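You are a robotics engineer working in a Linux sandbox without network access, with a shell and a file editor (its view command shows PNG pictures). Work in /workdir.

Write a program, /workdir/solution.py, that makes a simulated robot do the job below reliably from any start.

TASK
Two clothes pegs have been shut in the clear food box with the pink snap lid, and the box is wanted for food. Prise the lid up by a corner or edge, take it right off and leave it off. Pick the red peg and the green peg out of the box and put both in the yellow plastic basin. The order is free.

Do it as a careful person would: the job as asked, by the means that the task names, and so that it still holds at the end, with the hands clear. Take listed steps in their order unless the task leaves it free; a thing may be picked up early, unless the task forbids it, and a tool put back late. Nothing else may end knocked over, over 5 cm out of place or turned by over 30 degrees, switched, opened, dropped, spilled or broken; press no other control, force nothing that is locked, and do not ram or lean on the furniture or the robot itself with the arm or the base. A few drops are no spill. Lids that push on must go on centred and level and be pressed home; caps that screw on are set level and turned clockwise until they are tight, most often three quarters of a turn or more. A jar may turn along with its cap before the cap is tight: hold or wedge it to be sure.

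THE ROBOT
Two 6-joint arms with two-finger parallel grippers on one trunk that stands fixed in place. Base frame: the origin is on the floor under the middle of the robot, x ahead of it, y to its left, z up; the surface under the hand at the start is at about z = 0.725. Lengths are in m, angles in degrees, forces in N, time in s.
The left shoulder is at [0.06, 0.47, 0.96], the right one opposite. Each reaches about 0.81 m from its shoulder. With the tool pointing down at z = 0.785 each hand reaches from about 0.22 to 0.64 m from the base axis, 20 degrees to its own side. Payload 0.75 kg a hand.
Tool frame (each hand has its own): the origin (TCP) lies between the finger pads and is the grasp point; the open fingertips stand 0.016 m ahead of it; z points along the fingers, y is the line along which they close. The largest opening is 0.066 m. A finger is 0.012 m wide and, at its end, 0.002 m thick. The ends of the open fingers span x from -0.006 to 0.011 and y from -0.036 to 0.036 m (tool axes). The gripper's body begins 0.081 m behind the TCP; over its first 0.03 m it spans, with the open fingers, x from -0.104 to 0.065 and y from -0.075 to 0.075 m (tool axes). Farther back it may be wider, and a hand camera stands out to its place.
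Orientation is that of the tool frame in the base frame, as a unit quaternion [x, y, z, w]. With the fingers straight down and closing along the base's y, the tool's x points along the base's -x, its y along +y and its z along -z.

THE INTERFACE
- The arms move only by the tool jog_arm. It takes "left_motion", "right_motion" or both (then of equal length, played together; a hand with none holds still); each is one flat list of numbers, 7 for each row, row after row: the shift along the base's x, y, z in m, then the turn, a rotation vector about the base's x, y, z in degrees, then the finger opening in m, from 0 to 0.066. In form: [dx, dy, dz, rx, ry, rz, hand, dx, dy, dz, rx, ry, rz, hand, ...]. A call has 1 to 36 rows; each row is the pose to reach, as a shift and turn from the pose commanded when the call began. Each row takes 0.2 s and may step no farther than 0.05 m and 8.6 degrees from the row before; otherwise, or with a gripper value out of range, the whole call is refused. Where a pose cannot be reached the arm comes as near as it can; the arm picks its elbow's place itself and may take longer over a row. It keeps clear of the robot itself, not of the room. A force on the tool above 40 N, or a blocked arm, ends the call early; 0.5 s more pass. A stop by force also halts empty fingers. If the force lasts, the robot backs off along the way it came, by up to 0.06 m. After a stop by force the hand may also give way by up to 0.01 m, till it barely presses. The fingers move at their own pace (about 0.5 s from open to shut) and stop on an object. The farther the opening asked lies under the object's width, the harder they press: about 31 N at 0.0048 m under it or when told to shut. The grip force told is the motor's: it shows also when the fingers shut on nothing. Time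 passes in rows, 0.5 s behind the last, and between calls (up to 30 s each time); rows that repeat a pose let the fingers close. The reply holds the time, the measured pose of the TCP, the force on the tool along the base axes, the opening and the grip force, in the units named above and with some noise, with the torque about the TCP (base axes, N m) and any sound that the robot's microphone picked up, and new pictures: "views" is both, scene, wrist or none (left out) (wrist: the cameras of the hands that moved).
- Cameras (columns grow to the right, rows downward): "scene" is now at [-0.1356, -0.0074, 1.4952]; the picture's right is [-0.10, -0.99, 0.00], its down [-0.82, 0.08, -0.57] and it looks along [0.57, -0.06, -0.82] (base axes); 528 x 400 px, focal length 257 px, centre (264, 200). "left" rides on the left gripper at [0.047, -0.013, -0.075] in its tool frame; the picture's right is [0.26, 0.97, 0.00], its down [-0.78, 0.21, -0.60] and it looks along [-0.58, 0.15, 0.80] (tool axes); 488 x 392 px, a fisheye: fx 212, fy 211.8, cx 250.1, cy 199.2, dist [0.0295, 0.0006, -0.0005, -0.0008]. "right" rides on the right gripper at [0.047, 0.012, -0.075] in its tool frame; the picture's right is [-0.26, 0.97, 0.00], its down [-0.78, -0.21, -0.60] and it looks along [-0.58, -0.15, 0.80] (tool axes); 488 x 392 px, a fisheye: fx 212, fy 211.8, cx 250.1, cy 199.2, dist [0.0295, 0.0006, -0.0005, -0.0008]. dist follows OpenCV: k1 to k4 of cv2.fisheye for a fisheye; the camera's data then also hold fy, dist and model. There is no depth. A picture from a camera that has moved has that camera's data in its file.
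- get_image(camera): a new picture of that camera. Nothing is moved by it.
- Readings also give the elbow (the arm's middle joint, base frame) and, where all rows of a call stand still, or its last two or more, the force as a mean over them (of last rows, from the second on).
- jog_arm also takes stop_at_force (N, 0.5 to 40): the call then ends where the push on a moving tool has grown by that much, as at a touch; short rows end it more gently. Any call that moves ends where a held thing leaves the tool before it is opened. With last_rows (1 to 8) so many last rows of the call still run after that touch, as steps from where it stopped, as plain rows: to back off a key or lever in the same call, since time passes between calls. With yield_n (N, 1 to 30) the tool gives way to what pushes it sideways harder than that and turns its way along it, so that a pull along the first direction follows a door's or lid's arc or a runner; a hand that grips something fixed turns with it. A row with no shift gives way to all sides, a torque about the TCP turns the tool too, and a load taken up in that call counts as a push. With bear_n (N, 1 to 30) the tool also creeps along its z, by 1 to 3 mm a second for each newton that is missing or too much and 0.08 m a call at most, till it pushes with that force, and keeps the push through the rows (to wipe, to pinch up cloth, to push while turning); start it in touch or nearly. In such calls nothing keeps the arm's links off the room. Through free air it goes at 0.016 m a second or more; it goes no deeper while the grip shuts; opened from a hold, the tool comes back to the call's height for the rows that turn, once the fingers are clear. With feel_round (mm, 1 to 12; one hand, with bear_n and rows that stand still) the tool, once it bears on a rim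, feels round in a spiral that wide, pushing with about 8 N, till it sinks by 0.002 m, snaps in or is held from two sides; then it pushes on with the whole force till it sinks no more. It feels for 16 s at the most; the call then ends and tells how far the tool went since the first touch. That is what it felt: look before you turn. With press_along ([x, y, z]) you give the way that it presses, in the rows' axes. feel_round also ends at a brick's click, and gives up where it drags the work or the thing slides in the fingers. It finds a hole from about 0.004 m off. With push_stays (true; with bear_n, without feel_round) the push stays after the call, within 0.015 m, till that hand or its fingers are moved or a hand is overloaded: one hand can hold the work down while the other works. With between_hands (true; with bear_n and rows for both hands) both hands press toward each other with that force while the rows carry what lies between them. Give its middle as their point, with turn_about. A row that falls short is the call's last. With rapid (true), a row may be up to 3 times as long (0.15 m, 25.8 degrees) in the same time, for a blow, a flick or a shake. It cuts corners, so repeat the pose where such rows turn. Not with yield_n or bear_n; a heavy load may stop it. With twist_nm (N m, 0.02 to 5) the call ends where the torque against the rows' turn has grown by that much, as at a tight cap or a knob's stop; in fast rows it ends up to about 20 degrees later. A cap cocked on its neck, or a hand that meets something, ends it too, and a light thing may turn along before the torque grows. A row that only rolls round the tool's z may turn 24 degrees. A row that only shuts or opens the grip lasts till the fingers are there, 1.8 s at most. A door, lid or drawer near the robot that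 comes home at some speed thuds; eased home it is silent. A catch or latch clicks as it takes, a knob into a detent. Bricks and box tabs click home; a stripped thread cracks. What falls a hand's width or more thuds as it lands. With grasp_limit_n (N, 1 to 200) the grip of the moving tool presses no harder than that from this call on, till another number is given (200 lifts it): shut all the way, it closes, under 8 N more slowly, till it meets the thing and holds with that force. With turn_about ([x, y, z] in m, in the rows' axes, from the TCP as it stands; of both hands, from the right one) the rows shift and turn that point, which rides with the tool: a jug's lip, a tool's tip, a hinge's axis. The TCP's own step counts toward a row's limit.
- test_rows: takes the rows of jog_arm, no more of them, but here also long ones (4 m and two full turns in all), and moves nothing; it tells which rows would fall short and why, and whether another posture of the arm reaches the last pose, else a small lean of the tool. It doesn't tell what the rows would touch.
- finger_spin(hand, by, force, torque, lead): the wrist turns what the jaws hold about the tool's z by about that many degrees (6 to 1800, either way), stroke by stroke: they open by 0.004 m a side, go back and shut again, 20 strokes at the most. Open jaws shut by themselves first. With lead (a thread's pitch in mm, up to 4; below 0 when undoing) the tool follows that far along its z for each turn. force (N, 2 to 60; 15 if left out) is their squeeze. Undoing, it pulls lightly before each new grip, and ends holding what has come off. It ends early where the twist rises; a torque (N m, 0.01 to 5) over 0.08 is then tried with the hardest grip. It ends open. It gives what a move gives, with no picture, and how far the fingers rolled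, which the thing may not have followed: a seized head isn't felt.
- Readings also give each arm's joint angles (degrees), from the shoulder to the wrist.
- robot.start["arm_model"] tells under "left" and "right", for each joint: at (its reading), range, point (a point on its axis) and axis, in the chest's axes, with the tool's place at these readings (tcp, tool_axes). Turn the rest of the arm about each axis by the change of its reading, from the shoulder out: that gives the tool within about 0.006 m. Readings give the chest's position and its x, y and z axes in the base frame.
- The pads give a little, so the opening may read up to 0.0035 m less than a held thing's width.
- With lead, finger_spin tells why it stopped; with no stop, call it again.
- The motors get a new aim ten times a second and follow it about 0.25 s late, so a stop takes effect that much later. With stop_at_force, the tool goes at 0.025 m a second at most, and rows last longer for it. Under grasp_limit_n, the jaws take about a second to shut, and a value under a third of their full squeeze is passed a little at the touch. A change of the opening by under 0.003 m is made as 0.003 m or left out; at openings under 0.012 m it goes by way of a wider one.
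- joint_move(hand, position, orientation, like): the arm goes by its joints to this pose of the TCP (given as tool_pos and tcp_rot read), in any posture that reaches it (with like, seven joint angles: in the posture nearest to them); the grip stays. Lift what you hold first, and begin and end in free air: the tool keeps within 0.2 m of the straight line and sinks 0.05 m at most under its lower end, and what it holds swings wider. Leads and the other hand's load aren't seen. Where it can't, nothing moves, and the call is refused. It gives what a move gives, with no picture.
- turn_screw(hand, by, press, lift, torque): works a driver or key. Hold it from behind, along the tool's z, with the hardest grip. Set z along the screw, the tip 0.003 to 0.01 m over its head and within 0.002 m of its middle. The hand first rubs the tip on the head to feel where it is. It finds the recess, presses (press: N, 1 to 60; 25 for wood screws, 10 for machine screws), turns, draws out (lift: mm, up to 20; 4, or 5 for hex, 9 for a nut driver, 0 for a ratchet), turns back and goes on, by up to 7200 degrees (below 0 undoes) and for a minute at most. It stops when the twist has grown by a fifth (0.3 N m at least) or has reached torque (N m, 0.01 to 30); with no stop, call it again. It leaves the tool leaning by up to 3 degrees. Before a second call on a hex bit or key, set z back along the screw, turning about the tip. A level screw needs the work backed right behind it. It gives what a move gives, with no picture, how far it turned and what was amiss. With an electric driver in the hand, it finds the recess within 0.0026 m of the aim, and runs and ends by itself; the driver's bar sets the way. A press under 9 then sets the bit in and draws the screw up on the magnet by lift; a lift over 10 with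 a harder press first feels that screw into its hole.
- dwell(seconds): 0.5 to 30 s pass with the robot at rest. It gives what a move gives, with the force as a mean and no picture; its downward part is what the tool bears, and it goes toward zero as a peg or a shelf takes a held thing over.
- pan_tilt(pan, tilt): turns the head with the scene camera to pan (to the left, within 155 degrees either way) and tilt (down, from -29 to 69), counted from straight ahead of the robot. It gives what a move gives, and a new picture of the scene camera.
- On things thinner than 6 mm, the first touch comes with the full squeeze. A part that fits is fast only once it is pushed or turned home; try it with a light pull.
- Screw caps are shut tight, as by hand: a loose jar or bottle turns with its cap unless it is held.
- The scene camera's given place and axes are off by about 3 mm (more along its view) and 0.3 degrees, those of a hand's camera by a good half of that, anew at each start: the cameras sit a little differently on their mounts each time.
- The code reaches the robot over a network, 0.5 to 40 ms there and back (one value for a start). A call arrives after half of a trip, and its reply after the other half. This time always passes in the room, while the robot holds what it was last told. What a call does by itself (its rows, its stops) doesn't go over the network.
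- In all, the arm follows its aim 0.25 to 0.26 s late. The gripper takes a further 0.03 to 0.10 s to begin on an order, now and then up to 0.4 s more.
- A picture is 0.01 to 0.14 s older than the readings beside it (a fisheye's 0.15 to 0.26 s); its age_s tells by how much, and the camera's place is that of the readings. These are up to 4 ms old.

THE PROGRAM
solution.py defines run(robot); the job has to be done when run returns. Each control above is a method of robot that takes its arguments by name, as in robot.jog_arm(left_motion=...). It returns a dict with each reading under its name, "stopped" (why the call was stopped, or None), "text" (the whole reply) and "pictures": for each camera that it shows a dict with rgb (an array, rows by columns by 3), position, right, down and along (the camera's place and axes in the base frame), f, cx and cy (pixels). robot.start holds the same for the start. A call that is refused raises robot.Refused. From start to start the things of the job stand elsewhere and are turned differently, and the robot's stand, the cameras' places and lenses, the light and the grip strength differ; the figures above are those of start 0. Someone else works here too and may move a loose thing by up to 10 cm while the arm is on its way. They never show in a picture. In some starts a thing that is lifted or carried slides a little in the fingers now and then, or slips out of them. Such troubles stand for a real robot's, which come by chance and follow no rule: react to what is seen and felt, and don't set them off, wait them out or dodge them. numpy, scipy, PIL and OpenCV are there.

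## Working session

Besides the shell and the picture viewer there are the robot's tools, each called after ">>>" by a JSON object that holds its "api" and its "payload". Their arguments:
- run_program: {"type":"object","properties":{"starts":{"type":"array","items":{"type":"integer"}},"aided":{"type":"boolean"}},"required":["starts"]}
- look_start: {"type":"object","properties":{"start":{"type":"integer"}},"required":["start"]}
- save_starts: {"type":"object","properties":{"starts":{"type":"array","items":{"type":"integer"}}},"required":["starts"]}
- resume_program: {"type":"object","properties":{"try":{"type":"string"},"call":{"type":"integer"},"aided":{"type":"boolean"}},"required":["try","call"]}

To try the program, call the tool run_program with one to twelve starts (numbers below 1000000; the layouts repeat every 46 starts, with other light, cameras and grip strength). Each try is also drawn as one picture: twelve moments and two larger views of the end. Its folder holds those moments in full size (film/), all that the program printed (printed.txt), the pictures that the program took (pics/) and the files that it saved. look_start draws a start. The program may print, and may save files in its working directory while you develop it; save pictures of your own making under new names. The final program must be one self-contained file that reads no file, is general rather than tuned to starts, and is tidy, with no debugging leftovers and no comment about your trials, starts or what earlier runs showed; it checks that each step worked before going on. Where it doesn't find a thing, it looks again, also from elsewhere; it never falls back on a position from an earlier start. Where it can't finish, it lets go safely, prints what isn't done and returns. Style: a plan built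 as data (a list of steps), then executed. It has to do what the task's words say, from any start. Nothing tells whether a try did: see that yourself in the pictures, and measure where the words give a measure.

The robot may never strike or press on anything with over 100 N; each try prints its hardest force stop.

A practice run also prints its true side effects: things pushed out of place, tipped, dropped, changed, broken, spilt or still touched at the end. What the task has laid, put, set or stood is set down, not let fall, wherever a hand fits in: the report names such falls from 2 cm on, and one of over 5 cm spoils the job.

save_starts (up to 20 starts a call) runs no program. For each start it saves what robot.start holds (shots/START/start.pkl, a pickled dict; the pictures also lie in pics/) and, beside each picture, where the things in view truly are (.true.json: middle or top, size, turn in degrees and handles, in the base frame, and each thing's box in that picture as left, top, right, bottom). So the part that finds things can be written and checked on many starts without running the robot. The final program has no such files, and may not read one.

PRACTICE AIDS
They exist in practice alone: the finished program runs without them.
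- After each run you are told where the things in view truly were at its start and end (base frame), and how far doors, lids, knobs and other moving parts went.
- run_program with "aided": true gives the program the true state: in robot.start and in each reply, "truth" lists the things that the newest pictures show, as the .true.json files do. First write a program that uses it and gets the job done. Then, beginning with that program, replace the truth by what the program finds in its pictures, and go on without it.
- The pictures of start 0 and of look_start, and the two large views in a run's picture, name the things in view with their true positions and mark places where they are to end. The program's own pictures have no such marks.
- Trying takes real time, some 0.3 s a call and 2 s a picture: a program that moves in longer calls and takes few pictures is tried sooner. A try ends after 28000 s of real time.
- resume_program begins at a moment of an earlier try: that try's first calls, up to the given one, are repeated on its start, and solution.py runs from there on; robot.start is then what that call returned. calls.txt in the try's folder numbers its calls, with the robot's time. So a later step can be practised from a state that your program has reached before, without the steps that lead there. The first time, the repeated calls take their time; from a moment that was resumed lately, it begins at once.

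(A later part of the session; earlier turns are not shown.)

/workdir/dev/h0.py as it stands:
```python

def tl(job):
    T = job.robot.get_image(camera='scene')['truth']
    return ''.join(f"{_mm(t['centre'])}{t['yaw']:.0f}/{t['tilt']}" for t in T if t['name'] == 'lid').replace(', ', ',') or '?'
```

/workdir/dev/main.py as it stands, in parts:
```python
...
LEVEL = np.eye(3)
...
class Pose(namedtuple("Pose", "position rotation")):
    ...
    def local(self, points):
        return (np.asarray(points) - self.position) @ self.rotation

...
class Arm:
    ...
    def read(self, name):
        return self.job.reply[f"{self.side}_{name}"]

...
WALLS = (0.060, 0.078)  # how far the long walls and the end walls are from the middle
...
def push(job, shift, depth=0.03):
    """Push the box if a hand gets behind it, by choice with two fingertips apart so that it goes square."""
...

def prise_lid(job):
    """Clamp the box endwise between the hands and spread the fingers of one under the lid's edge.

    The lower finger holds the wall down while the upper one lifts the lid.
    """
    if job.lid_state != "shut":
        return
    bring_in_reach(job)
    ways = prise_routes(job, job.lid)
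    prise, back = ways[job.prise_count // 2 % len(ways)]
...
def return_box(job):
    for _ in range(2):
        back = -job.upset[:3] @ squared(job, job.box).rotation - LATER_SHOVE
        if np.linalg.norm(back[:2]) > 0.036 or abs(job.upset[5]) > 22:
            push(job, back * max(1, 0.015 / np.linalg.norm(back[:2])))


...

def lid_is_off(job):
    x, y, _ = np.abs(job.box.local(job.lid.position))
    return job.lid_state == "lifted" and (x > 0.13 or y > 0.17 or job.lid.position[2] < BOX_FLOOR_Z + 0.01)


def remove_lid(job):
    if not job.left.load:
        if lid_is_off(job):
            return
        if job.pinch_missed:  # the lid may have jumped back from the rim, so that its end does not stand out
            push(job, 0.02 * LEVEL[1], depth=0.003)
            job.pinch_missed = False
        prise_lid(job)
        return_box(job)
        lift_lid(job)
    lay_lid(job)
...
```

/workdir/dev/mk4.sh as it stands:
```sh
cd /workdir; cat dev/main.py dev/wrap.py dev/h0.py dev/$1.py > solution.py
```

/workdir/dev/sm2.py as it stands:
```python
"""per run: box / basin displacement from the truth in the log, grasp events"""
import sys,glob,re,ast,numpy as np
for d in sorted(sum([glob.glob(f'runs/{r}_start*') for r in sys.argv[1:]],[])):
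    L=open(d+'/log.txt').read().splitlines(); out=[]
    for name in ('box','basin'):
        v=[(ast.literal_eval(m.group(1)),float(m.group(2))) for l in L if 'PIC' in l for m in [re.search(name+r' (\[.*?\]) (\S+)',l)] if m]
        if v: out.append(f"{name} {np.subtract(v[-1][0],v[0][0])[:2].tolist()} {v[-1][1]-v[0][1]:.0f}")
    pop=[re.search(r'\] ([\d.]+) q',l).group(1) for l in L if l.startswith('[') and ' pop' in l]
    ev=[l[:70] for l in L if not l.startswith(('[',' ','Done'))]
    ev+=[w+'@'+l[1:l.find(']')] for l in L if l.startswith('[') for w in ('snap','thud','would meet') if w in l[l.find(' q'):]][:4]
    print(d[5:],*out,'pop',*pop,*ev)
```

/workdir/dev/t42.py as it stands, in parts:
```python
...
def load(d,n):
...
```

View /workdir/runs/093_start27/film.png

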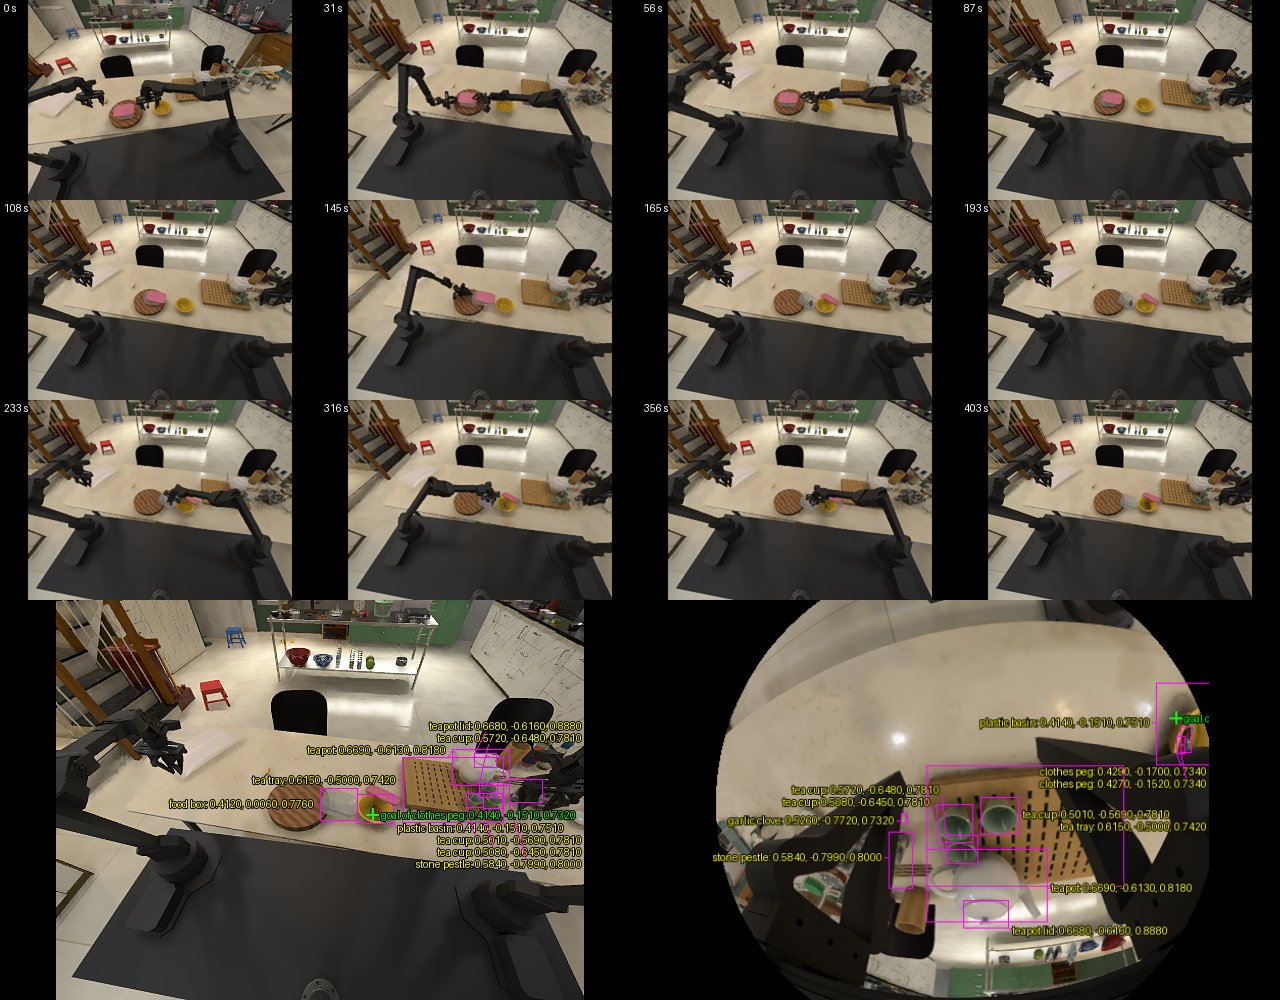

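```bash
cd /workdir; for s in 0 5 11; do echo == $s; sed -n '/EMULATED/,$p' runs/093_start$s/log.txt | cut -c1-200 | head -16; done; python3 - <<'E'
import pickle,sys
from PIL import Image
ims=[]
for d,n in (('093_start0',None),('093_start5',None)):
    import re
    L=open(f'/workdir/runs/{d}/log.txt').read().split('EMULATED')[1]
    n=int(re.search(r'PIC #(\d+) scene',L).group(1))
    p=pickle.load(open(f'/workdir/runs/{d}/p{n:02d}.pkl','rb'))
    ims.append(Image.fromarray(p['pic']['rgb']).crop((150,120,350,260)).resize((700,490),Image.LANCZOS))
o=Image.new('RGB',(1400,490)); [o.paste(i,(700*k,0)) for k,i in enumerate(ims)]; o.save('/tmp/a.png')
E
```

```text
== 0
EMULATED DROP lid early [459, 178, 891]
take the lid off: emulated slip
[80.3] travel<park l [3, -1, 55] -> [460, 180, 943] F [-1, 0, -8] 0.0 q   
[83.0] swing<travel l JM -> [318, 569, 967] F [12, 4, -1] 0.0 q [-21, -12, 118, 0, 75, -21]  
[84.0] travel<park l [-2, 1, 10] -> [316, 570, 977] F [12, 4, 2] 0.0 q   
  PIC #9 scene box [451, 16, 789] 91 0 | peg [443, 10, 769] 91 0 | basin [364, -228, 751] -159 0 | peg [467, 30, 769] 90 0
   FIND #9 basin ([358, -230, 780], [-3.4, -6.7, 3.4], 'moved', [-142, -230, 4]) 0.1
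   FIND #9 lid ([446, 136, 776], [-36.1, -0.2, 10.0], 'moved', [-54, 136, 0]) 0.1
take the lid off: the left hand does not reach the box
  PIC #10 scene box [451, 16, 789] 91 0 | peg [443, 10, 769] 91 0 | basin [364, -228, 751] -159 0 | peg [467, 30, 769] 90 0
   FIND #10 basin ([358, -230, 781], [-10.6, 4.5, 174.5], 'moved', [-142, -230, 5]) 0.1
   FIND #10 lid ([446, 136, 777], [-35.8, -0.3, 9.7], 'moved', [-54, 136, 1]) 0.1
take the lid off: the left hand does not reach the box
  PIC #11 scene box [451, 16, 789] 91 0 | peg [443, 10, 769] 91 0 | basin [364, -228, 751] -159 0 | peg [467, 30, 769] 90 0
   FIND #11 basin ([358, -229, 781], [-10.7, 4.6, 174.3], 'moved', [-142, -229, 5]) 0.1
   FIND #11 lid ([445, 136, 777], [-36.2, -0.7, 9.4], 'moved', [-55, 136, 1]) 0.1
== 5
EMULATED DROP lid early [493, 295, 896]
take the lid off: emulated slip
[87.3] travel<park l [3, 0, 53] -> [494, 296, 944] F [-3, -2, -7] 0.0 q   
[90.1] swing<travel l JM -> [317, 568, 968] F [12, 3, 3] 0.0 q [-21, -12, 118, 0, 76, -21]  
[91.1] travel<park l [-1, 1, 10] -> [316, 570, 978] F [10, 4, 3] 0.0 q   
  PIC #9 scene box [528, 146, 789] 91 0 | peg [520, 140, 769] 90 0 | basin [464, -134, 751] -150 0 | peg [543, 161, 769] 90 0 | lid [485, 261, 781] 97 38
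   FIND #9 basin ([463, -129, 778], [-0.8, -3.8, -0.3], 'moved', [-37, -129, 2]) 0.1
   FIND #9 lid ([504, 259, 769], [-13.9, 1.0, 41.2], 'moved', [4, 259, -7]) 0.1
[94.2] swing<travel l JM -> [503, 157, 921] F [-16, 12, -2] 0.0 q [36, 32, 66, -4, 71, 40]  
[95.1] travel<go_over l [0, -1, -40] -> [506, 154, 888] F [4, -3, 6] 0.0261 q   
[96.0] look<pick_peg l [0, 0, 0] -> [507, 154, 886] F [3, -2, 6] 0.0261 q   
  PIC #10 left box [528, 146, 789] 91 0 | peg [520, 140, 769] 90 0 | basin [464, -134, 751] -150 0 | peg [543, 161, 769] 90 0 | lid [485, 261, 781] 97 38 | peg [727, 344, 730] 90 0
   FIND #10 green peg ([546, 174, 760], [0.5, 0.3, -3.0], 'moved', [16, 28, -11]) 0.1
   FIND #10 red peg ([519, 153, 766], [0.3, 0.4, -1.9], 'moved', [-28, -21, 6]) 0.2
[98.2] pick_peg<move_peg l [35, 25, -54] -> [538, 178, 831] F [-1, 0, 4] 0.0261 q   
[99.1] pick_peg<move_peg l [4, -2, 4] -> [540, 178, 831] F [-14, 8, 2] 0.0261 q   
== 11
EMULATED DROP lid over box [389, 298, 888]
take the lid off: emulated slip
[89.2] lay_lid<remove_lid l [-23, 274, -6] -> [367, 572, 888] F [-8, -10, 3] 0.0087 q   
[91.6] lay_lid<remove_lid l [0, -2, -100] -> [365, 570, 791] F [-8, -6, 9] 0.0084 q   
[92.9] grip<lay_lid l [0, 0, 0] -> [365, 569, 790] F [-7, -7, 8] 0.0154 q   
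[94.2] lay_lid<remove_lid l [2, 1, -8] -> [366, 571, 768] F [9, 10, -12] 0.0154 q   
[95.3] lay_lid<remove_lid l [0, -1, -11] -> [365, 570, 755] F [9, 9, -10] 0.0154 q   
[96.5] lay_lid<remove_lid l [-1, -1, -9] -> [364, 571, 746] F [10, 8, -11] 0.0154 q   
[97.8] grip<lay_lid l [0, 0, 0] -> [364, 570, 746] F [8, 8, -10] 0.0264 q   
[99.3] slide<lay_lid l [-3, 28, -3] -> [365, 598, 752] F [-9, -9, 5] 0.0264 q   
[101.2] travel<park l [0, 0, 194] -> [364, 598, 933] F [0, -1, -8] 0.0264 q   
[103.9] swing<travel l JM -> [316, 571, 967] F [13, 7, 3] 0.0264 q [-21, -12, 118, 0, 75, -21]  
[104.8] travel<park l [2, 0, 14] -> [317, 569, 978] F [1, 2, -9] 0.0264 q   
  PIC #9 scene box [400, 232, 789] 92 0 | peg [393, 226, 769] 91 0 | basin [463, -121, 751] 15 0 | peg [416, 246, 769] 90 0 | lid [382, 509, 730] 98 0 | peg [601, 430, 730] 90 0
   FIND #9 basin ([465, -114, 779], [-1.0, -7.3, 0.8], 'moved', [-35, -114, 3]) 0.0
   FIND #9 lid ([378, 504, 747], [-0.6, 2.8, 7.8], 'moved', [-122, 504, -29]) 0.0
```

View /tmp/a.png

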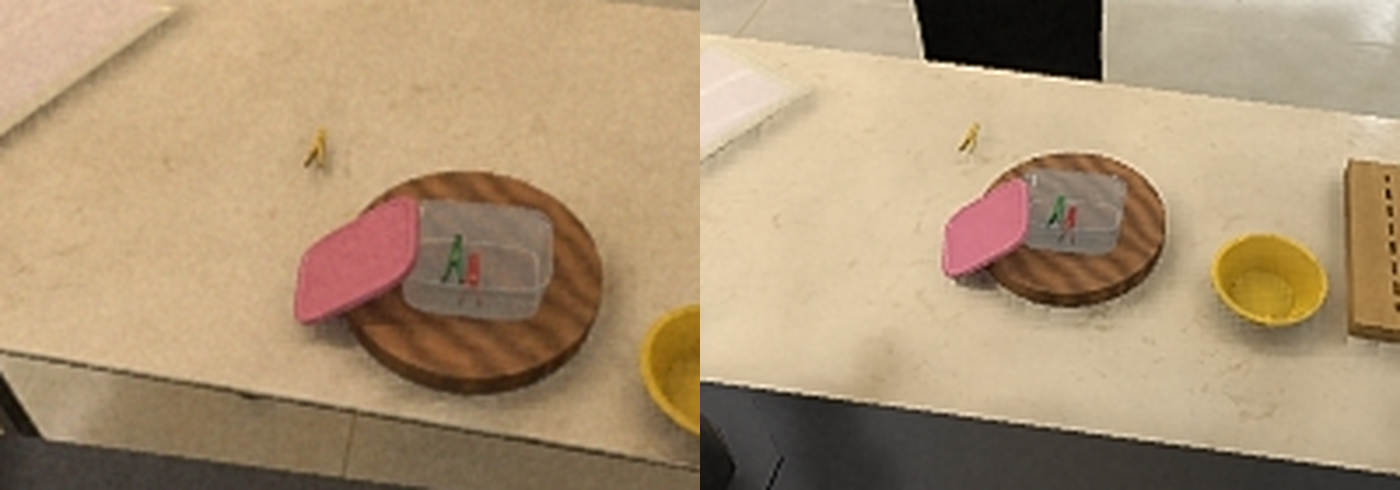

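```bash
cd /workdir; sed -n '/PIC #8 /,/PIC #13 /p' runs/093_start34/log.txt | cut -c1-190; echo; sed -n '/PIC #8 /,/PIC #11 /p' runs/093_start21/log.txt | cut -c1-190; for r in 088 089 090 091 092; do python3 dev/sm2.py $r | cut -c1-150; done
```

```text
  PIC #8 left box [369, 262, 789] 83 0 | basin [360, 72, 751] -71 0 | peg [387, 274, 769] 83 0 | lid [369, 262, 816] 83 0 | peg [601, 525, 730] 90 0
   FIND #8 lid ([387, 271, 808], [1.0, -0.9, -4.7], 'moved', [19, 9, -9]) 0.0
[61.7] prise_lid l [24, -22, -38] -> [397, 382, 857] F [-9, -2, 8] 0.008 q   
[62.7] look<see_lid l [0, 0, 0] -> [398, 382, 857] F [-8, -1, 8] 0.008 q   
  PIC #9 left box [369, 262, 789] 83 0 | peg [360, 257, 769] 83 0 | basin [360, 72, 751] -71 0 | peg [387, 274, 769] 83 0 | lid [369, 262, 816] 83 0 | peg [601, 525, 730] 90 0
   FIND #9 lid ([386, 270, 807], [1.4, -0.6, -4.5], 'moved', [-2, -1, -1]) 0.0
[64.7] prise_lid l [2, -17, -66] -> [399, 365, 790] F [-8, 0, 10] 0.008 q   
[65.9] prise_lid l [-5, -20, 0] -> [401, 354, 790] F [2, 14, 6] 0.008 q   
[66.8] prise_lid l [-3, -7, 1] -> [399, 346, 791] F [4, 11, 5] 0.008 q   
[68.3] jog_both<clamp_box l [3, 3, 2] -> [397, 345, 791] F [-1, 5, 5] 0.008 q   
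[68.3] jog_both<clamp_box r [4, -1, 5] -> [370, 203, 816] F [-13, -18, 4] 0.066 q   
[69.9] jog_both<clamp_box l [-2, -3, 0] -> [398, 345, 791] F [1, 7, 0] 0.008 q   
[69.9] jog_both<clamp_box r [-6, 4, 5] -> [369, 204, 816] F [1, -2, 1] 0.066 q   
[71.5] jog_both<clamp_box l [-4, -6, -1] -> [398, 345, 791] F [2, 20, 5] 0.0077 q   
[71.5] jog_both<clamp_box r [-6, 5, 9] -> [367, 204, 816] F [-2, -13, 0] 0.066 q   
[73.1] jog_both<clamp_box l [-3, -5, 0] -> [399, 345, 791] F [-3, 23, 8] 0.0077 q   
[73.1] jog_both<clamp_box r [-2, 2, 6] -> [366, 205, 816] F [6, -2, -3] 0.066 q   
[74.6] jog_both<clamp_box l [-3, -4, -1] -> [399, 345, 791] F [1, 28, 5] 0.0075 q   
[74.6] jog_both<clamp_box r [0, 0, 0] -> [366, 205, 815] F [5, -3, -2] 0.066 q   
  CLAMP 26 [[1.0, 28.0, 5.0], [5.0, -3.0, -2.0]]
[76.2] grip<prise_lid l [0, 0, 0] -> [400, 345, 792] F [0, 28, 8] 0.0205 q  pop 
[77.7] grip<prise_lid l [0, 0, 0] -> [400, 345, 793] F [2, 30, 8] 0.0283 q   
[79.3] jog_both<prise_lid l [9, 15, -1] -> [399, 345, 792] F [-1, 5, 7] 0.0295 q   
[79.3] jog_both<prise_lid r [10, -10, -26] -> [368, 203, 814] F [-8, -16, 6] 0.066 q   
[80.4] slide<prise_lid r [3, -15, 20] -> [367, 187, 808] F [14, 20, -10] 0.066 q   
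[81.4] slide<prise_lid r [-2, 2, 6] -> [368, 186, 811] F [7, 9, -9] 0.066 q   
[82.7] grip<prise_lid l [0, 0, 0] -> [394, 340, 791] F [-3, 1, 5] 0.009 q   
[84.3] slide<prise_lid l [6, 31, 0] -> [397, 368, 792] F [-7, -4, 8] 0.009 q   
[85.8] prise_lid r [-1, -42, 29] -> [365, 149, 848] F [11, 18, -8] 0.066 q   
[87.5] travel<park l [-3, -1, 157] -> [397, 368, 941] F [6, 2, -8] 0.009 q   
[91.2] swing<travel l JM -> [314, 569, 963] F [0, -2, -10] 0.009 q [-21, -12, 119, 0, 75, -21]  
[92.1] travel<park l [2, 1, 16] -> [317, 570, 978] F [0, 0, -11] 0.009 q   
[93.5] travel<park r [1, 2, 92] -> [368, 154, 934] F [-1, 0, -8] 0.066 q   
[95.8] swing<travel r JM -> [320, -569, 967] F [12, -4, 1] 0.066 q [-21, -12, 118, 0, 75, -22]  
[96.7] travel<park r [-3, -1, 9] -> [316, -570, 976] F [12, -4, 1] 0.066 q   
  PIC #10 scene box [370, 254, 789] 84 0 | peg [361, 249, 769] 84 0 | basin [360, 72, 751] -71 0 | peg [388, 267, 769] 84 0 | lid [370, 254, 817] 85 0 | peg [601, 525, 730] 90 0
   FIND #10 basin ([354, 72, 781], [-10.4, -2.8, 163.5], 'moved', [-146, 72, 5]) 0.0
   FIND #10 lid ([370, 254, 818], [1.2, -1.0, -3.9], 'moved', [-130, 254, 2]) 0.0
[100.1] swing<travel l JM -> [354, 140, 929] F [-15, 23, -5] 0.009 q [57, 43, 54, -20, 114, -35]  
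[101.2] travel<begin l [-1, 1, -67] -> [354, 141, 866] F [4, -5, 5] 0.036 q   
[102.2] look<sight l [0, 0, 0] -> [354, 141, 865] F [4, -5, 6] 0.036 q   
  PIC #11 left box [370, 254, 789] 84 0 | basin [360, 72, 751] -71 0 | lid [370, 254, 817] 85 0
   FIND #11 lid ([365, 257, 816], [-0.1, 2.0, -4.4], 'moved', [-5, 3, -2]) 0.0
[104.2] push<return_box l [-5, 16, -79] -> [348, 156, 787] F [3, -5, 5] 0.036 q   
[105.2] push<return_box l [1, -3, 0] -> [348, 156, 783] F [-9, 13, 4] 0.036 q   
[106.1] push<return_box l [3, -7, 16] -> [347, 155, 783] F [-2, 4, -6] 0.036 q   
[111.6] push<return_box l [16, 119, 1] -> [363, 266, 792] F [11, -14, -6] 0.036 q   
[112.8] push<return_box l [0, 7, -15] -> [367, 270, 787] F [4, -7, 3] 0.036 q   
[113.7] push<return_box l [-1, -17, -1] -> [366, 259, 786] F [-10, 14, 4] 0.036 q   
[114.8] push<return_box l [4, -32, 55] -> [368, 230, 825] F [-2, 3, -9] 0.036 q   
[116.4] travel<park l [1, -1, 110] -> [371, 223, 935] F [-2, 4, -9] 0.036 q   
[118.5] swing<travel l JM -> [317, 570, 968] F [14, 4, 4] 0.036 q [-21, -12, 118, 0, 76, -21]  
[119.5] travel<park l [-1, 0, 10] -> [317, 570, 977] F [14, 3, 5] 0.036 q   
  PIC #12 scene box [372, 346, 789] 95 0 | basin [344, -18, 751] -69 0 | lid [372, 345, 817] 96 0 | peg [601, 525, 730] 90 0
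   FIND #12 basin ([338, -21, 781], [-1.3, -7.2, 7.4], 'moved', [-162, -21, 5]) 0.1
   FIND #12 lid ([371, 346, 817], [0.7, -1.0, 6.3], 'moved', [-129, 346, 1]) 0.0
[123.2] swing<travel l JM -> [357, 475, 941] F [3, 2, 4] 0.036 q [-38, 20, 122, 57, 100, 120]  
[124.3] travel<begin l [-1, 0, -63] -> [356, 473, 881] F [1, 1, 5] 0.032 q   
[125.3] look<sight l [0, 0, 0] -> [356, 473, 880] F [0, 0, 6] 0.032 q   
  PIC #13 left box [372, 346, 789] 95 0 | basin [344, -18, 751] -69 0 | peg [386, 362, 769] 94 0 | lid [372, 345, 817] 96 0 | peg [601, 525, 730] 90 0

  PIC #8 left box [508, 143, 789] 95 0 | peg [500, 137, 769] 95 0 | basin [541, -77, 751] 93 0 | peg [523, 159, 769] 94 0 | lid [486, 139, 820] 78 6 | peg [711, 344, 730] 90 0
   FIND #8 lid ([467, 139, 807], [3.4, -7.4, -16.4], 'moved', [-2, -1, 6]) 0.1
[74.8] lift_lid<remove_lid l [-12, -31, 7] -> [484, 208, 814] F [12, -1, -10] 0.0318 q   
[75.7] lift_lid<remove_lid l [1, -2, 2] -> [486, 206, 816] F [19, -1, -12] 0.0318 q   
[77.2] grip<lift_lid l [0, 0, 0] -> [486, 206, 817] F [14, -1, -10] 0.0 q   
[78.8] grip<lift_lid l [0, 0, 0] -> [486, 206, 817] F [10, -1, -8] 0.032 q   
take the lid off: the fingers did not get the loose lid
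[80.3] regroup l [16, 48, 16] -> [500, 251, 829] F [-5, -1, -7] 0.032 q   
[81.8] travel<park l [-1, 0, 112] -> [506, 253, 940] F [-4, -2, -7] 0.032 q   
[84.6] swing<travel l JM -> [318, 569, 968] F [13, 4, 4] 0.032 q [-21, -12, 118, 0, 76, -21]  
[85.7] travel<park l [-2, 1, 10] -> [316, 571, 977] F [12, 4, 4] 0.032 q   
  PIC #9 scene box [508, 137, 789] 95 0 | peg [500, 130, 769] 94 0 | basin [541, -77, 751] 93 0 | peg [523, 152, 769] 94 0
   FIND #9 basin ([537, -71, 780], [-0.6, -6.3, -0.4], 'moved', [37, -71, 4]) 0.1
   FIND #9 lid ([483, 125, 820], [3.4, -6.6, -12.6], 'moved', [-17, 125, 4]) 0.1
[89.3] swing<travel r JM -> [478, 3, 925] F [-17, -15, 0] 0.066 q [40, 39, 64, 33, 53, 113]  
[90.5] travel<begin r [-1, 2, -70] -> [479, 10, 863] F [4, 1, 5] 0.036 q   
[91.4] look<sight r [0, 0, 0] -> [479, 10, 862] F [5, 2, 6] 0.036 q   
  PIC #10 right box [508, 137, 789] 95 0 | peg [500, 130, 769] 94 0 | basin [541, -77, 751] 93 0 | peg [523, 152, 769] 94 0 | lid [481, 123, 820] 77 7 | peg [711, 344, 730] 90 0
   FIND #10 lid ([486, 118, 830], [4.9, -6.8, -13.9], 'moved', [3, -7, 10]) 0.1
[93.0] push<remove_lid r [8, 5, -45] -> [485, 14, 817] F [3, 3, 5] 0.036 q   
[95.8] push<remove_lid r [-1, 48, 4] -> [485, 59, 817] F [-20, -19, 3] 0.036 q   
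[97.1] push<remove_lid r [2, 2, 4] -> [487, 62, 820] F [-20, -20, 3] 0.036 q   
[98.1] push<remove_lid r [4, -16, 18] -> [486, 46, 809] F [22, 20, -8] 0.036 q   
[99.2] push<remove_lid r [-4, -32, 38] -> [485, 14, 851] F [18, 17, -7] 0.036 q   
[100.6] travel<park r [2, 1, 93] -> [487, 15, 938] F [-1, 0, -8] 0.036 q   
[103.0] swing<travel r JM -> [320, -569, 967] F [14, -5, 0] 0.036 q [-21, -12, 118, 0, 75, -21]  
[103.9] travel<park r [-3, -1, 11] -> [316, -571, 976] F [12, -3, 0] 0.036 q   
  PIC #11 scene box [508, 143, 789] 94 0 | peg [500, 136, 769] 94 0 | basin [528, -128, 751] 97 0 | peg [523, 158, 769] 94 0
088_start202 box [2, -24] 1 basin [-7, -5] 1 pop 0.0216
088_start207 box [2, -4] 6 basin [0, 2] -1 pop 0.0215
088_start212 box [8, -14] 1 basin [-3, 4] -1 pop 0.0307
088_start215 box [4, -17] 1 basin [-1, -7] 0 pop 0.0216 take the lid off: the fingers did not get the loose lid put the red peg in the basin: the left
088_start216 box [3, -17] -2 basin [-7, 17] 1 pop 0.0191
088_start217 box [11, -10] 0 basin [-8, -13] -1 pop 0.0203
088_start219 box [3, -15] -1 basin [-2, 0] 0 pop 0.0215
088_start221 box [3, -19] -2 basin [0, -1] 0 pop 0.0203
088_start223 box [8, -18] -1 basin [-3, -4] 0 pop 0.0207
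088_start225 box [0, 4] 1 basin [0, 0] 0 pop 0.0205 take the lid off: the left hand does not see the lid where it was take the lid off: the left hand 
088_start226 box [11, -18] -3 basin [-5, 8] -3 pop 0.0206
088_start227 box [-9, 4] 0 basin [-3, -12] -5 pop 0.0216
089_start215 box [-2, -3] 0 basin [0, 0] 0 pop
090_start215 box [0, 0] 0 basin [0, 0] 0 pop
091_start183 box [2, -9] 2 basin [-4, 13] 1 pop 0.0429
091_start184 box [9, 3] 9 basin [2, -24] 0 pop 0.021 take the lid off: the fingers did not get the loose lid
091_start191 box [-1, 21] -1 basin [-2, -5] 0 pop 0.0197
091_start215 box [2, -28] 8 basin [-1, -6] 0 pop 0.0214
091_start221 box [2, -17] 1 basin [-2, -4] 0 pop 0.0213
091_start225 box [-164, -35] 6 basin [-5, -5] -1 pop 0.0211 take the lid off: stopped in row 1 (left hand): the force on the tool  put the green peg i
091_start232 box [9, -10] -4 basin [-2, -6] 0 pop 0.0207
091_start242 box [6, -30] -2 basin [-1, 16] 0 pop 0.0432
091_start260 box [12, -8] -7 basin [-2, -4] 0 pop 0.0211
091_start274 box [1, -10] 6 basin [-9, -2] 0 pop 0.0297
092_start216 box [6, -20] 0 basin [-10, 16] 1 pop 0.0193
092_start225 box [6, -7] 0 basin [-5, -8] -1 pop 0.0304
092_start239 box [7, -11] -3 basin [-4, -4] 1 pop 0.0201
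092_start254 box [11, -12] 2 basin [-11, -14] -1 pop 0.0212
092_start255 box [0, -9] 0 basin [-6, -7] 0 pop 0.0209
092_start264 box [-6, -2] 5 basin [-5, 9] 1 pop 0.02 prise the lid up: stopped in row 7 (left hand): the force on the tool  prise the lid up: stopped 
092_start266 box [-28, -3] 4 basin [-8, 18] 0 pop 0.0203
092_start273 box [9, -2] 9 basin [-13, -11] -2 pop 0.0213 take the lid off: the fingers did not get the loose lid
```

```bash
cd /workdir; python3 - <<'E'
p='dev/main.py'; s=open(p).read()
old=s[s.index("def lid_is_off(job):"):s.index("        prise_lid(job)\n        return_box(job)")]
new='''def lid_is_off(job):
    """A lid whose middle is beyond the walls cannot be lying on the box."""
    beyond = np.abs(job.box.local(job.lid.position))[:2] - WALLS
    return job.lid_state == "lifted" and beyond.max() > 0.02


def remove_lid(job):
    if not job.left.load:
        if lid_is_off(job):
            return
        short = max(0, -job.box.local(job.lid.position)[1])
        if job.pinch_missed or short > 0.008:  # a lid that has jumped or fallen back has no end that stands out
            push(job, (short + 0.02) * LEVEL[1], depth=0.003)
            job.pinch_missed = False
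'''
s=s.replace(old,new)
open(p,'w').write(s)
E
sh dev/mk4.sh h22
```

```text
(no output)
```

>>> {"api": "run_program", "payload": {"starts": [27,30,40,41,0,18,24], "aided": true}}

```text
start 27: the program ran to its end; ended at 376 s after 306 calls; force stops 1, the hardest at 53 N; side effects: food box was pushed out of place; picture: runs/094_start27/film.png
truly, at the start (base frame, m): food box middle [0.4, 0.184, 0.789], turned 90.0 degrees; plastic basin middle [0.404, -0.126, 0.751], turned -113.0 degrees; lid middle [0.4, 0.184, 0.816], turned 90.0 degrees; round chopping board middle [0.42, 0.184, 0.742], turned 90.0 degrees; clothes peg middle [0.601, 0.378, 0.73], turned 90.0 degrees; clothes peg jaw middle [0.601, 0.389, 0.73], turned to -0.0 degrees (shut 0.0, open 26.0)
truly, at the end (base frame, m): food box middle [0.378, 0.417, 0.754], turned 100.0 degrees; clothes peg middle [0.39, -0.136, 0.734], turned 100.0 degrees; plastic basin middle [0.399, -0.122, 0.751], turned -114.0 degrees; clothes peg middle [0.392, -0.11, 0.734], turned 106.0 degrees; lid middle [0.365, 0.548, 0.76], turned 93.0 degrees; tea cup middle [0.501, -0.569, 0.781], turned 90.0 degrees; tea cup middle [0.508, -0.645, 0.781], turned 90.0 degrees; tea cup middle [0.572, -0.648, 0.781], turned 90.0 degrees; teapot lid middle [0.668, -0.616, 0.888], turned -120.0 degrees; garlic clove middle [0.526, -0.772, 0.732], turned 161.0 degrees; tea tray middle [0.615, -0.5, 0.742], turned 87.0 degrees; teapot middle [0.669, -0.613, 0.818], turned -120.0 degrees; stone pestle middle [0.584, -0.799, 0.8], turned 90.0 degrees; clothes peg jaw middle [0.601, 0.389, 0.73], turned to -0.0 degrees (shut 0.0, open 26.0); clothes peg middle [0.601, 0.378, 0.73], turned 90.0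 degrees
truly, parts that move: clothes peg jaw turns from 0 (shut) to 26 (open) degrees: -0 at the start, -0 to -0 on the way, -0 at the end; clothes peg jaw turns from 0 (shut) to 26 (open) degrees: -0 at the start, -0 to -0 on the way, -0 at the end; clothes peg jaw turns from 0 (shut) to 26 (open) degrees: -0 at the start, -0 to -0 on the way, -0 at the end; clothes peg jaw turns from 0 (shut) to 26 (open) degrees: -0 at the start, -0 to -0 on the way, -0 at the end; clothes peg jaw turns from 0 (shut) to 26 (open) degrees: -0 at the start, -0 to -0 on the way, -0 at the end; clothes peg jaw turns from 0 (shut) to 26 (open) degrees: -0 at the start, -0 to -0 on the way, -0 at the end; clothes peg jaw turns from 0 (shut) to 26 (open) degrees: -0 at the start, -0 to -0 on the way, -0 at the end; clothes peg jaw turns from 0 (shut) to 26 (open) degrees: -0 at the start, -0 to -0 on the way, -0 at the end
EMULATED DROP lid over box [408, 258, 886]
take the lid off: emulated slip
take the lid off: stopped in row 6 (left hand): the force on the tool passed its limit at 53 N (the readings are from after the stop); the commanded pose is now the measured one
put the green peg in the basin: the left hand does not see the green peg where it was
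put the red peg in the basin: the left hand does not see the red peg where it was
Done: the lid is off and both pegs are in the basin.

start 30: the program ran to its end; ended at 353 s after 283 calls; force stops 1, the hardest at 40 N; side effects: none; picture: runs/094_start30/film.png
truly, at the start (base frame, m): food box middle [0.4, 0.073, 0.789], turned 90.0 degrees; plastic basin middle [0.375, -0.177, 0.751], turned 11.0 degrees; lid middle [0.4, 0.073, 0.816], turned 90.0 degrees; round chopping board middle [0.42, 0.073, 0.742], turned 90.0 degrees; clothes peg middle [0.601, 0.267, 0.73], turned 90.0 degrees; clothes peg jaw middle [0.601, 0.278, 0.73], turned to -0.0 degrees (shut 0.0, open 26.0)
truly, at the end (base frame, m): food box middle [0.414, 0.094, 0.789], turned 101.0 degrees; clothes peg middle [0.36, -0.208, 0.734], turned 100.0 degrees; plastic basin middle [0.368, -0.192, 0.751], turned 9.0 degrees; clothes peg middle [0.366, -0.173, 0.734], turned 110.0 degrees; tea cup middle [0.501, -0.669, 0.781], turned 90.0 degrees; tea cup middle [0.508, -0.745, 0.781], turned 90.0 degrees; lid middle [0.397, 0.321, 0.73], turned 96.0 degrees; tea cup middle [0.572, -0.748, 0.781], turned 90.0 degrees; tea tray middle [0.615, -0.6, 0.742], turned 87.0 degrees; teapot lid middle [0.668, -0.716, 0.888], turned -120.0 degrees; teapot middle [0.669, -0.713, 0.818], turned -120.0 degrees
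truly, parts that move: clothes peg jaw turns from 0 (shut) to 26 (open) degrees: -0 at the start, -0 to -0 on the way, -0 at the end; clothes peg jaw turns from 0 (shut) to 26 (open) degrees: -0 at the start, -0 to -0 on the way, -0 at the end; clothes peg jaw turns from 0 (shut) to 26 (open) degrees: -0 at the start, -0 to -0 on the way, -0 at the end; clothes peg jaw turns from 0 (shut) to 26 (open) degrees: -0 at the start, -0 to -0 on the way, -0 at the end; clothes peg jaw turns from 0 (shut) to 26 (open) degrees: -0 at the start, -0 to -0 on the way, -0 at the end; clothes peg jaw turns from 0 (shut) to 26 (open) degrees: -0 at the start, -0 to -0 on the way, -0 at the end; clothes peg jaw turns from 0 (shut) to 26 (open) degrees: -0 at the start, -0 to -0 on the way, -0 at the end; clothes peg jaw turns from 0 (shut) to 26 (open) degrees: -0 at the start, -0 to -0 on the way, -0 at the end
prise the lid up: stopped in row 1 (left hand): the force on the tool passed its limit at 40 N (the readings are from after the stop); the commanded pose is now the measured one
EMULATED DROP lid over box [384, 132, 880]
take the lid off: emulated slip
Done: the lid is off and both pegs are in the basin.

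start 40: the program ran to its end; ended at 331 s after 273 calls; force stops 0; side effects: none; picture: runs/094_start40/film.png
truly, at the start (base frame, m): food box middle [0.463, 0.05, 0.789], turned 90.0 degrees; plastic basin middle [0.388, -0.2, 0.751], turned 19.0 degrees; lid middle [0.463, 0.05, 0.816], turned 90.0 degrees; round chopping board middle [0.483, 0.05, 0.742], turned 90.0 degrees; clothes peg middle [0.664, 0.244, 0.73], turned 90.0 degrees; clothes peg jaw middle [0.664, 0.255, 0.73], turned to -0.0 degrees (shut 0.0, open 26.0)
truly, at the end (base frame, m): food box middle [0.466, 0.038, 0.789], turned 92.0 degrees; clothes peg middle [0.342, -0.28, 0.734], turned 90.0 degrees; plastic basin middle [0.351, -0.266, 0.751], turned 15.0 degrees; clothes peg middle [0.351, -0.247, 0.734], turned 105.0 degrees; tea cup middle [0.502, -0.619, 0.781], turned 90.0 degrees; tea cup middle [0.508, -0.695, 0.781], turned 90.0 degrees; tea cup middle [0.573, -0.698, 0.781], turned 90.0 degrees; teapot lid middle [0.668, -0.666, 0.888], turned -120.0 degrees; tea tray middle [0.615, -0.55, 0.742], turned 87.0 degrees; clothes peg jaw middle [0.342, -0.269, 0.734], turned to -0.0 degrees (shut 0.0, open 26.0); lid middle [0.342, 0.264, 0.73], turned 90.0 degrees; teapot middle [0.67, -0.663, 0.818], turned -120.0 degrees; clothes peg jaw middle [0.348, -0.237, 0.734], turned to -0.0 degrees (shut 0.0, open 26.0)
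truly, parts that move: clothes peg jaw turns from 0 (shut) to 26 (open) degrees: -0 at the start, -0 to -0 on the way, -0 at the end; clothes peg jaw turns from 0 (shut) to 26 (open) degrees: -0 at the start, -0 to -0 on the way, -0 at the end; clothes peg jaw turns from 0 (shut) to 26 (open) degrees: -0 at the start, -0 to -0 on the way, -0 at the end; clothes peg jaw turns from 0 (shut) to 26 (open) degrees: -0 at the start, -0 to -0 on the way, -0 at the end; clothes peg jaw turns from 0 (shut) to 26 (open) degrees: -0 at the start, -0 to -0 on the way, -0 at the end; clothes peg jaw turns from 0 (shut) to 26 (open) degrees: -0 at the start, -0 to -0 on the way, -0 at the end; clothes peg jaw turns from 0 (shut) to 26 (open) degrees: -0 at the start, -0 to -0 on the way, -0 at the end; clothes peg jaw turns from 0 (shut) to 26 (open) degrees: -0 at the start, -0 to -0 on the way, -0 at the end
EMULATED DROP lid over box [466, 122, 880]
take the lid off: emulated slip
put the green peg in the basin: the right hand does not see the basin where it was
Done: the lid is off and both pegs are in the basin.

start 41: the program ran to its end; ended at 331 s after 276 calls; force stops 0; side effects: none; picture: runs/094_start41/film.png
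truly, at the start (base frame, m): food box middle [0.486, 0.1, 0.789], turned 90.0 degrees; plastic basin middle [0.499, -0.193, 0.751], turned 169.0 degrees; lid middle [0.486, 0.1, 0.816], turned 90.0 degrees; round chopping board middle [0.506, 0.1, 0.742], turned 90.0 degrees
truly, at the end (base frame, m): food box middle [0.489, 0.094, 0.789], turned 87.0 degrees; clothes peg middle [0.491, -0.213, 0.734], turned 87.0 degrees; plastic basin middle [0.498, -0.194, 0.751], turned 168.0 degrees; clothes peg middle [0.493, -0.188, 0.734], turned 86.0 degrees; tea cup middle [0.451, -0.569, 0.781], turned 90.0 degrees; tea cup middle [0.458, -0.645, 0.781], turned 90.0 degrees; tea cup middle [0.522, -0.648, 0.781], turned 90.0 degrees; teapot lid middle [0.618, -0.616, 0.888], turned -120.0 degrees; tea tray middle [0.565, -0.5, 0.742], turned 87.0 degrees; teapot middle [0.619, -0.613, 0.818], turned -120.0 degrees; garlic clove middle [0.434, -0.804, 0.732], turned 136.0 degrees; stone pestle middle [0.534, -0.799, 0.8], turned 90.0 degrees; garlic clove middle [0.475, -0.806, 0.732], turned -174.0 degrees
truly, parts that move: clothes peg jaw turns from 0 (shut) to 26 (open) degrees: -0 at the start, -0 to -0 on the way, -0 at the end; clothes peg jaw turns from 0 (shut) to 26 (open) degrees: -0 at the start, -0 to -0 on the way, -0 at the end; clothes peg jaw turns from 0 (shut) to 26 (open) degrees: -0 at the start, -0 to -0 on the way, -0 at the end; clothes peg jaw turns from 0 (shut) to 26 (open) degrees: -0 at the start, -0 to -0 on the way, -0 at the end; clothes peg jaw turns from 0 (shut) to 26 (open) degrees: -0 at the start, -0 to -0 on the way, -0 at the end; clothes peg jaw turns from 0 (shut) to 26 (open) degrees: -0 at the start, -0 to -0 on the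 way, -0 at the end; clothes peg jaw turns from 0 (shut) to 26 (open) degrees: -0 at the start, -0 to -0 on the way, -0 at the end; clothes peg jaw turns from 0 (shut) to 26 (open) degrees: -0 at the start, -0 to -0 on the way, -0 at the end
EMULATED DROP lid over box [451, 148, 867]
take the lid off: emulated slip
Done: the lid is off and both pegs are in the basin.

start 0: the program ran to its end; ended at 303 s after 254 calls; force stops 0; side effects: none; picture: runs/094_start0/film.png
truly, at the start (base frame, m): food box middle [0.45, 0.02, 0.789], turned 90.0 degrees; plastic basin middle [0.364, -0.228, 0.751], turned -159.0 degrees; lid middle [0.45, 0.02, 0.816], turned 90.0 degrees; round chopping board middle [0.47, 0.02, 0.742], turned 90.0 degrees; clothes peg middle [0.651, 0.214, 0.73], turned 90.0 degrees; clothes peg jaw middle [0.651, 0.225, 0.73], turned to -0.0 degrees (shut 0.0, open 26.0)
truly, at the end (base frame, m): food box middle [0.458, 0.005, 0.789], turned 90.0 degrees; clothes peg middle [0.35, -0.253, 0.734], turned 81.0 degrees; plastic basin middle [0.36, -0.238, 0.751], turned -159.0 degrees; clothes peg middle [0.358, -0.226, 0.734], turned 82.0 degrees; tea cup middle [0.552, -0.719, 0.781], turned 90.0 degrees; tea cup middle [0.558, -0.795, 0.781], turned 90.0 degrees; clothes peg jaw middle [0.351, -0.242, 0.734], turned to -0.0 degrees (shut 0.0, open 26.0); tea tray middle [0.665, -0.65, 0.742], turned 87.0 degrees; tea cup middle [0.623, -0.798, 0.781], turned 90.0 degrees; clothes peg jaw middle [0.36, -0.215, 0.734], turned to -0.0 degrees (shut 0.0, open 26.0)
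truly, parts that move: clothes peg jaw turns from 0 (shut) to 26 (open) degrees: -0 at the start, -0 to -0 on the way, -0 at the end; clothes peg jaw turns from 0 (shut) to 26 (open) degrees: -0 at the start, -0 to -0 on the way, -0 at the end; clothes peg jaw turns from 0 (shut) to 26 (open) degrees: -0 at the start, -0 to -0 on the way, -0 at the end; clothes peg jaw turns from 0 (shut) to 26 (open) degrees: -0 at the start, -0 to -0 on the way, -0 at the end; clothes peg jaw turns from 0 (shut) to 26 (open) degrees: -0 at the start, -0 to -0 on the way, -0 at the end; clothes peg jaw turns from 0 (shut) to 26 (open) degrees: -0 at the start, -0 to -0 on the way, -0 at the end; clothes peg jaw turns from 0 (shut) to 26 (open) degrees: -0 at the start, -0 to -0 on the way, -0 at the end; clothes peg jaw turns from 0 (shut) to 26 (open) degrees: -0 at the start, -0 to -0 on the way, -0 at the end
EMULATED DROP lid early [461, 180, 894]
take the lid off: emulated slip
Done: the lid is off and both pegs are in the basin.

start 18: the program ran to its end; ended at 315 s after 266 calls; force stops 0; side effects: none; picture: runs/094_start18/film.png
truly, at the start (base frame, m): food box middle [0.554, 0.1, 0.789], turned 90.0 degrees; plastic basin middle [0.521, -0.196, 0.751], turned -13.0 degrees; lid middle [0.554, 0.1, 0.816], turned 90.0 degrees; round chopping board middle [0.574, 0.1, 0.742], turned 90.0 degrees
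truly, at the end (base frame, m): food box middle [0.553, 0.091, 0.789], turned 91.0 degrees; clothes peg middle [0.509, -0.209, 0.734], turned 95.0 degrees; plastic basin middle [0.515, -0.196, 0.751], turned -13.0 degrees; clothes peg middle [0.511, -0.183, 0.734], turned 95.0 degrees; tea cup middle [0.551, -0.569, 0.781], turned 90.0 degrees; tea cup middle [0.558, -0.645, 0.781], turned 90.0 degrees; tea cup middle [0.622, -0.648, 0.781], turned 90.0 degrees; garlic clove middle [0.535, -0.77, 0.732], turned 111.0 degrees; teapot lid middle [0.718, -0.616, 0.888], turned -120.0 degrees; garlic clove middle [0.576, -0.772, 0.732], turned 161.0 degrees; tea tray middle [0.665, -0.5, 0.742], turned 87.0 degrees; garlic clove middle [0.575, -0.806, 0.732], turned -174.0 degrees; stone pestle middle [0.634, -0.799, 0.8], turned 90.0 degrees; lid middle [0.49, 0.218, 0.777], turned 97.0 degrees; teapot middle [0.719, -0.613, 0.818], turned -120.0 degrees
truly, parts that move: clothes peg jaw turns from 0 (shut) to 26 (open) degrees: -0 at the start, -0 to -0 on the way, -0 at the end; clothes peg jaw turns from 0 (shut) to 26 (open) degrees: -0 at the start, -0 to -0 on the way, -0 at the end; clothes peg jaw turns from 0 (shut) to 26 (open) degrees: -0 at the start, -0 to -0 on the way, -0 at the end; clothes peg jaw turns from 0 (shut) to 26 (open) degrees: -0 at the start, -0 to -0 on the way, -0 at the end; clothes peg jaw turns from 0 (shut) to 26 (open) degrees: -0 at the start, -0 to -0 on the way, -0 at the end; clothes peg jaw turns from 0 (shut) to 26 (open) degrees: -0 at the start, -0 to -0 on the way, -0 at the end; clothes peg jaw turns from 0 (shut) to 26 (open) degrees: -0 at the start, -0 to -0 on the way, -0 at the end; clothes peg jaw turns from 0 (shut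) to 26 (open) degrees: -0 at the start, -0 to -0 on the way, -0 at the end
EMULATED DROP lid early [514, 245, 884]
take the lid off: emulated slip
Done: the lid is off and both pegs are in the basin.

start 24: the program ran to its end; ended at 297 s after 248 calls; force stops 0; side effects: none; picture: runs/094_start24/film.png
truly, at the start (base frame, m): food box middle [0.405, 0.15, 0.789], turned 90.0 degrees; plastic basin middle [0.448, -0.129, 0.751], turned 41.0 degrees; lid middle [0.405, 0.15, 0.816], turned 90.0 degrees; round chopping board middle [0.425, 0.15, 0.742], turned 90.0 degrees; clothes peg middle [0.606, 0.344, 0.73], turned 90.0 degrees; clothes peg jaw middle [0.606, 0.355, 0.73], turned to -0.0 degrees (shut 0.0, open 26.0)
truly, at the end (base frame, m): food box middle [0.415, 0.151, 0.789], turned 91.0 degrees; clothes peg middle [0.435, -0.151, 0.734], turned 91.0 degrees; plastic basin middle [0.441, -0.134, 0.751], turned 40.0 degrees; clothes peg middle [0.434, -0.126, 0.734], turned 90.0 degrees; tea cup middle [0.458, -0.595, 0.781], turned 90.0 degrees; tea cup middle [0.451, -0.519, 0.781], turned 90.0 degrees; tea cup middle [0.522, -0.598, 0.781], turned 90.0 degrees; teapot lid middle [0.618, -0.566, 0.888], turned -120.0 degrees; garlic clove middle [0.435, -0.72, 0.732], turned 111.0 degrees; garlic clove middle [0.434, -0.754, 0.732], turned 136.0 degrees; garlic clove middle [0.476, -0.722, 0.732], turned 161.0 degrees; stone pestle middle [0.534, -0.749, 0.8], turned 90.0 degrees; teapot middle [0.619, -0.563, 0.818], turned -120.0 degrees; lid middle [0.354, 0.278, 0.776], turned 119.0 degrees; tea tray middle [0.565, -0.45, 0.742], turned 87.0 degrees; stone mortar middle [0.534, -0.854, 0.767], turned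 90.0 degrees
truly, parts that move: clothes peg jaw turns from 0 (shut) to 26 (open) degrees: -0 at the start, -0 to -0 on the way, -0 at the end; clothes peg jaw turns from 0 (shut) to 26 (open) degrees: -0 at the start, -0 to -0 on the way, -0 at the end; clothes peg jaw turns from 0 (shut) to 26 (open) degrees: -0 at the start, -0 to -0 on the way, -0 at the end; clothes peg jaw turns from 0 (shut) to 26 (open) degrees: -0 at the start, -0 to -0 on the way, -0 at the end; clothes peg jaw turns from 0 (shut) to 26 (open) degrees: -0 at the start, -0 to -0 on the way, -0 at the end; clothes peg jaw turns from 0 (shut) to 26 (open) degrees: -0 at the start, -0 to -0 on the way, -0 at the end; clothes peg jaw turns from 0 (shut) to 26 (open) degrees: -0 at the start, -0 to -0 on the way, -0 at the end; clothes peg jaw turns from 0 (shut) to 26 (open) degrees: -0 at the start, -0 to -0 on the way, -0 at the end
EMULATED DROP lid early [391, 310, 902]
take the lid off: emulated slip
Done: the lid is off and both pegs are in the basin.
```

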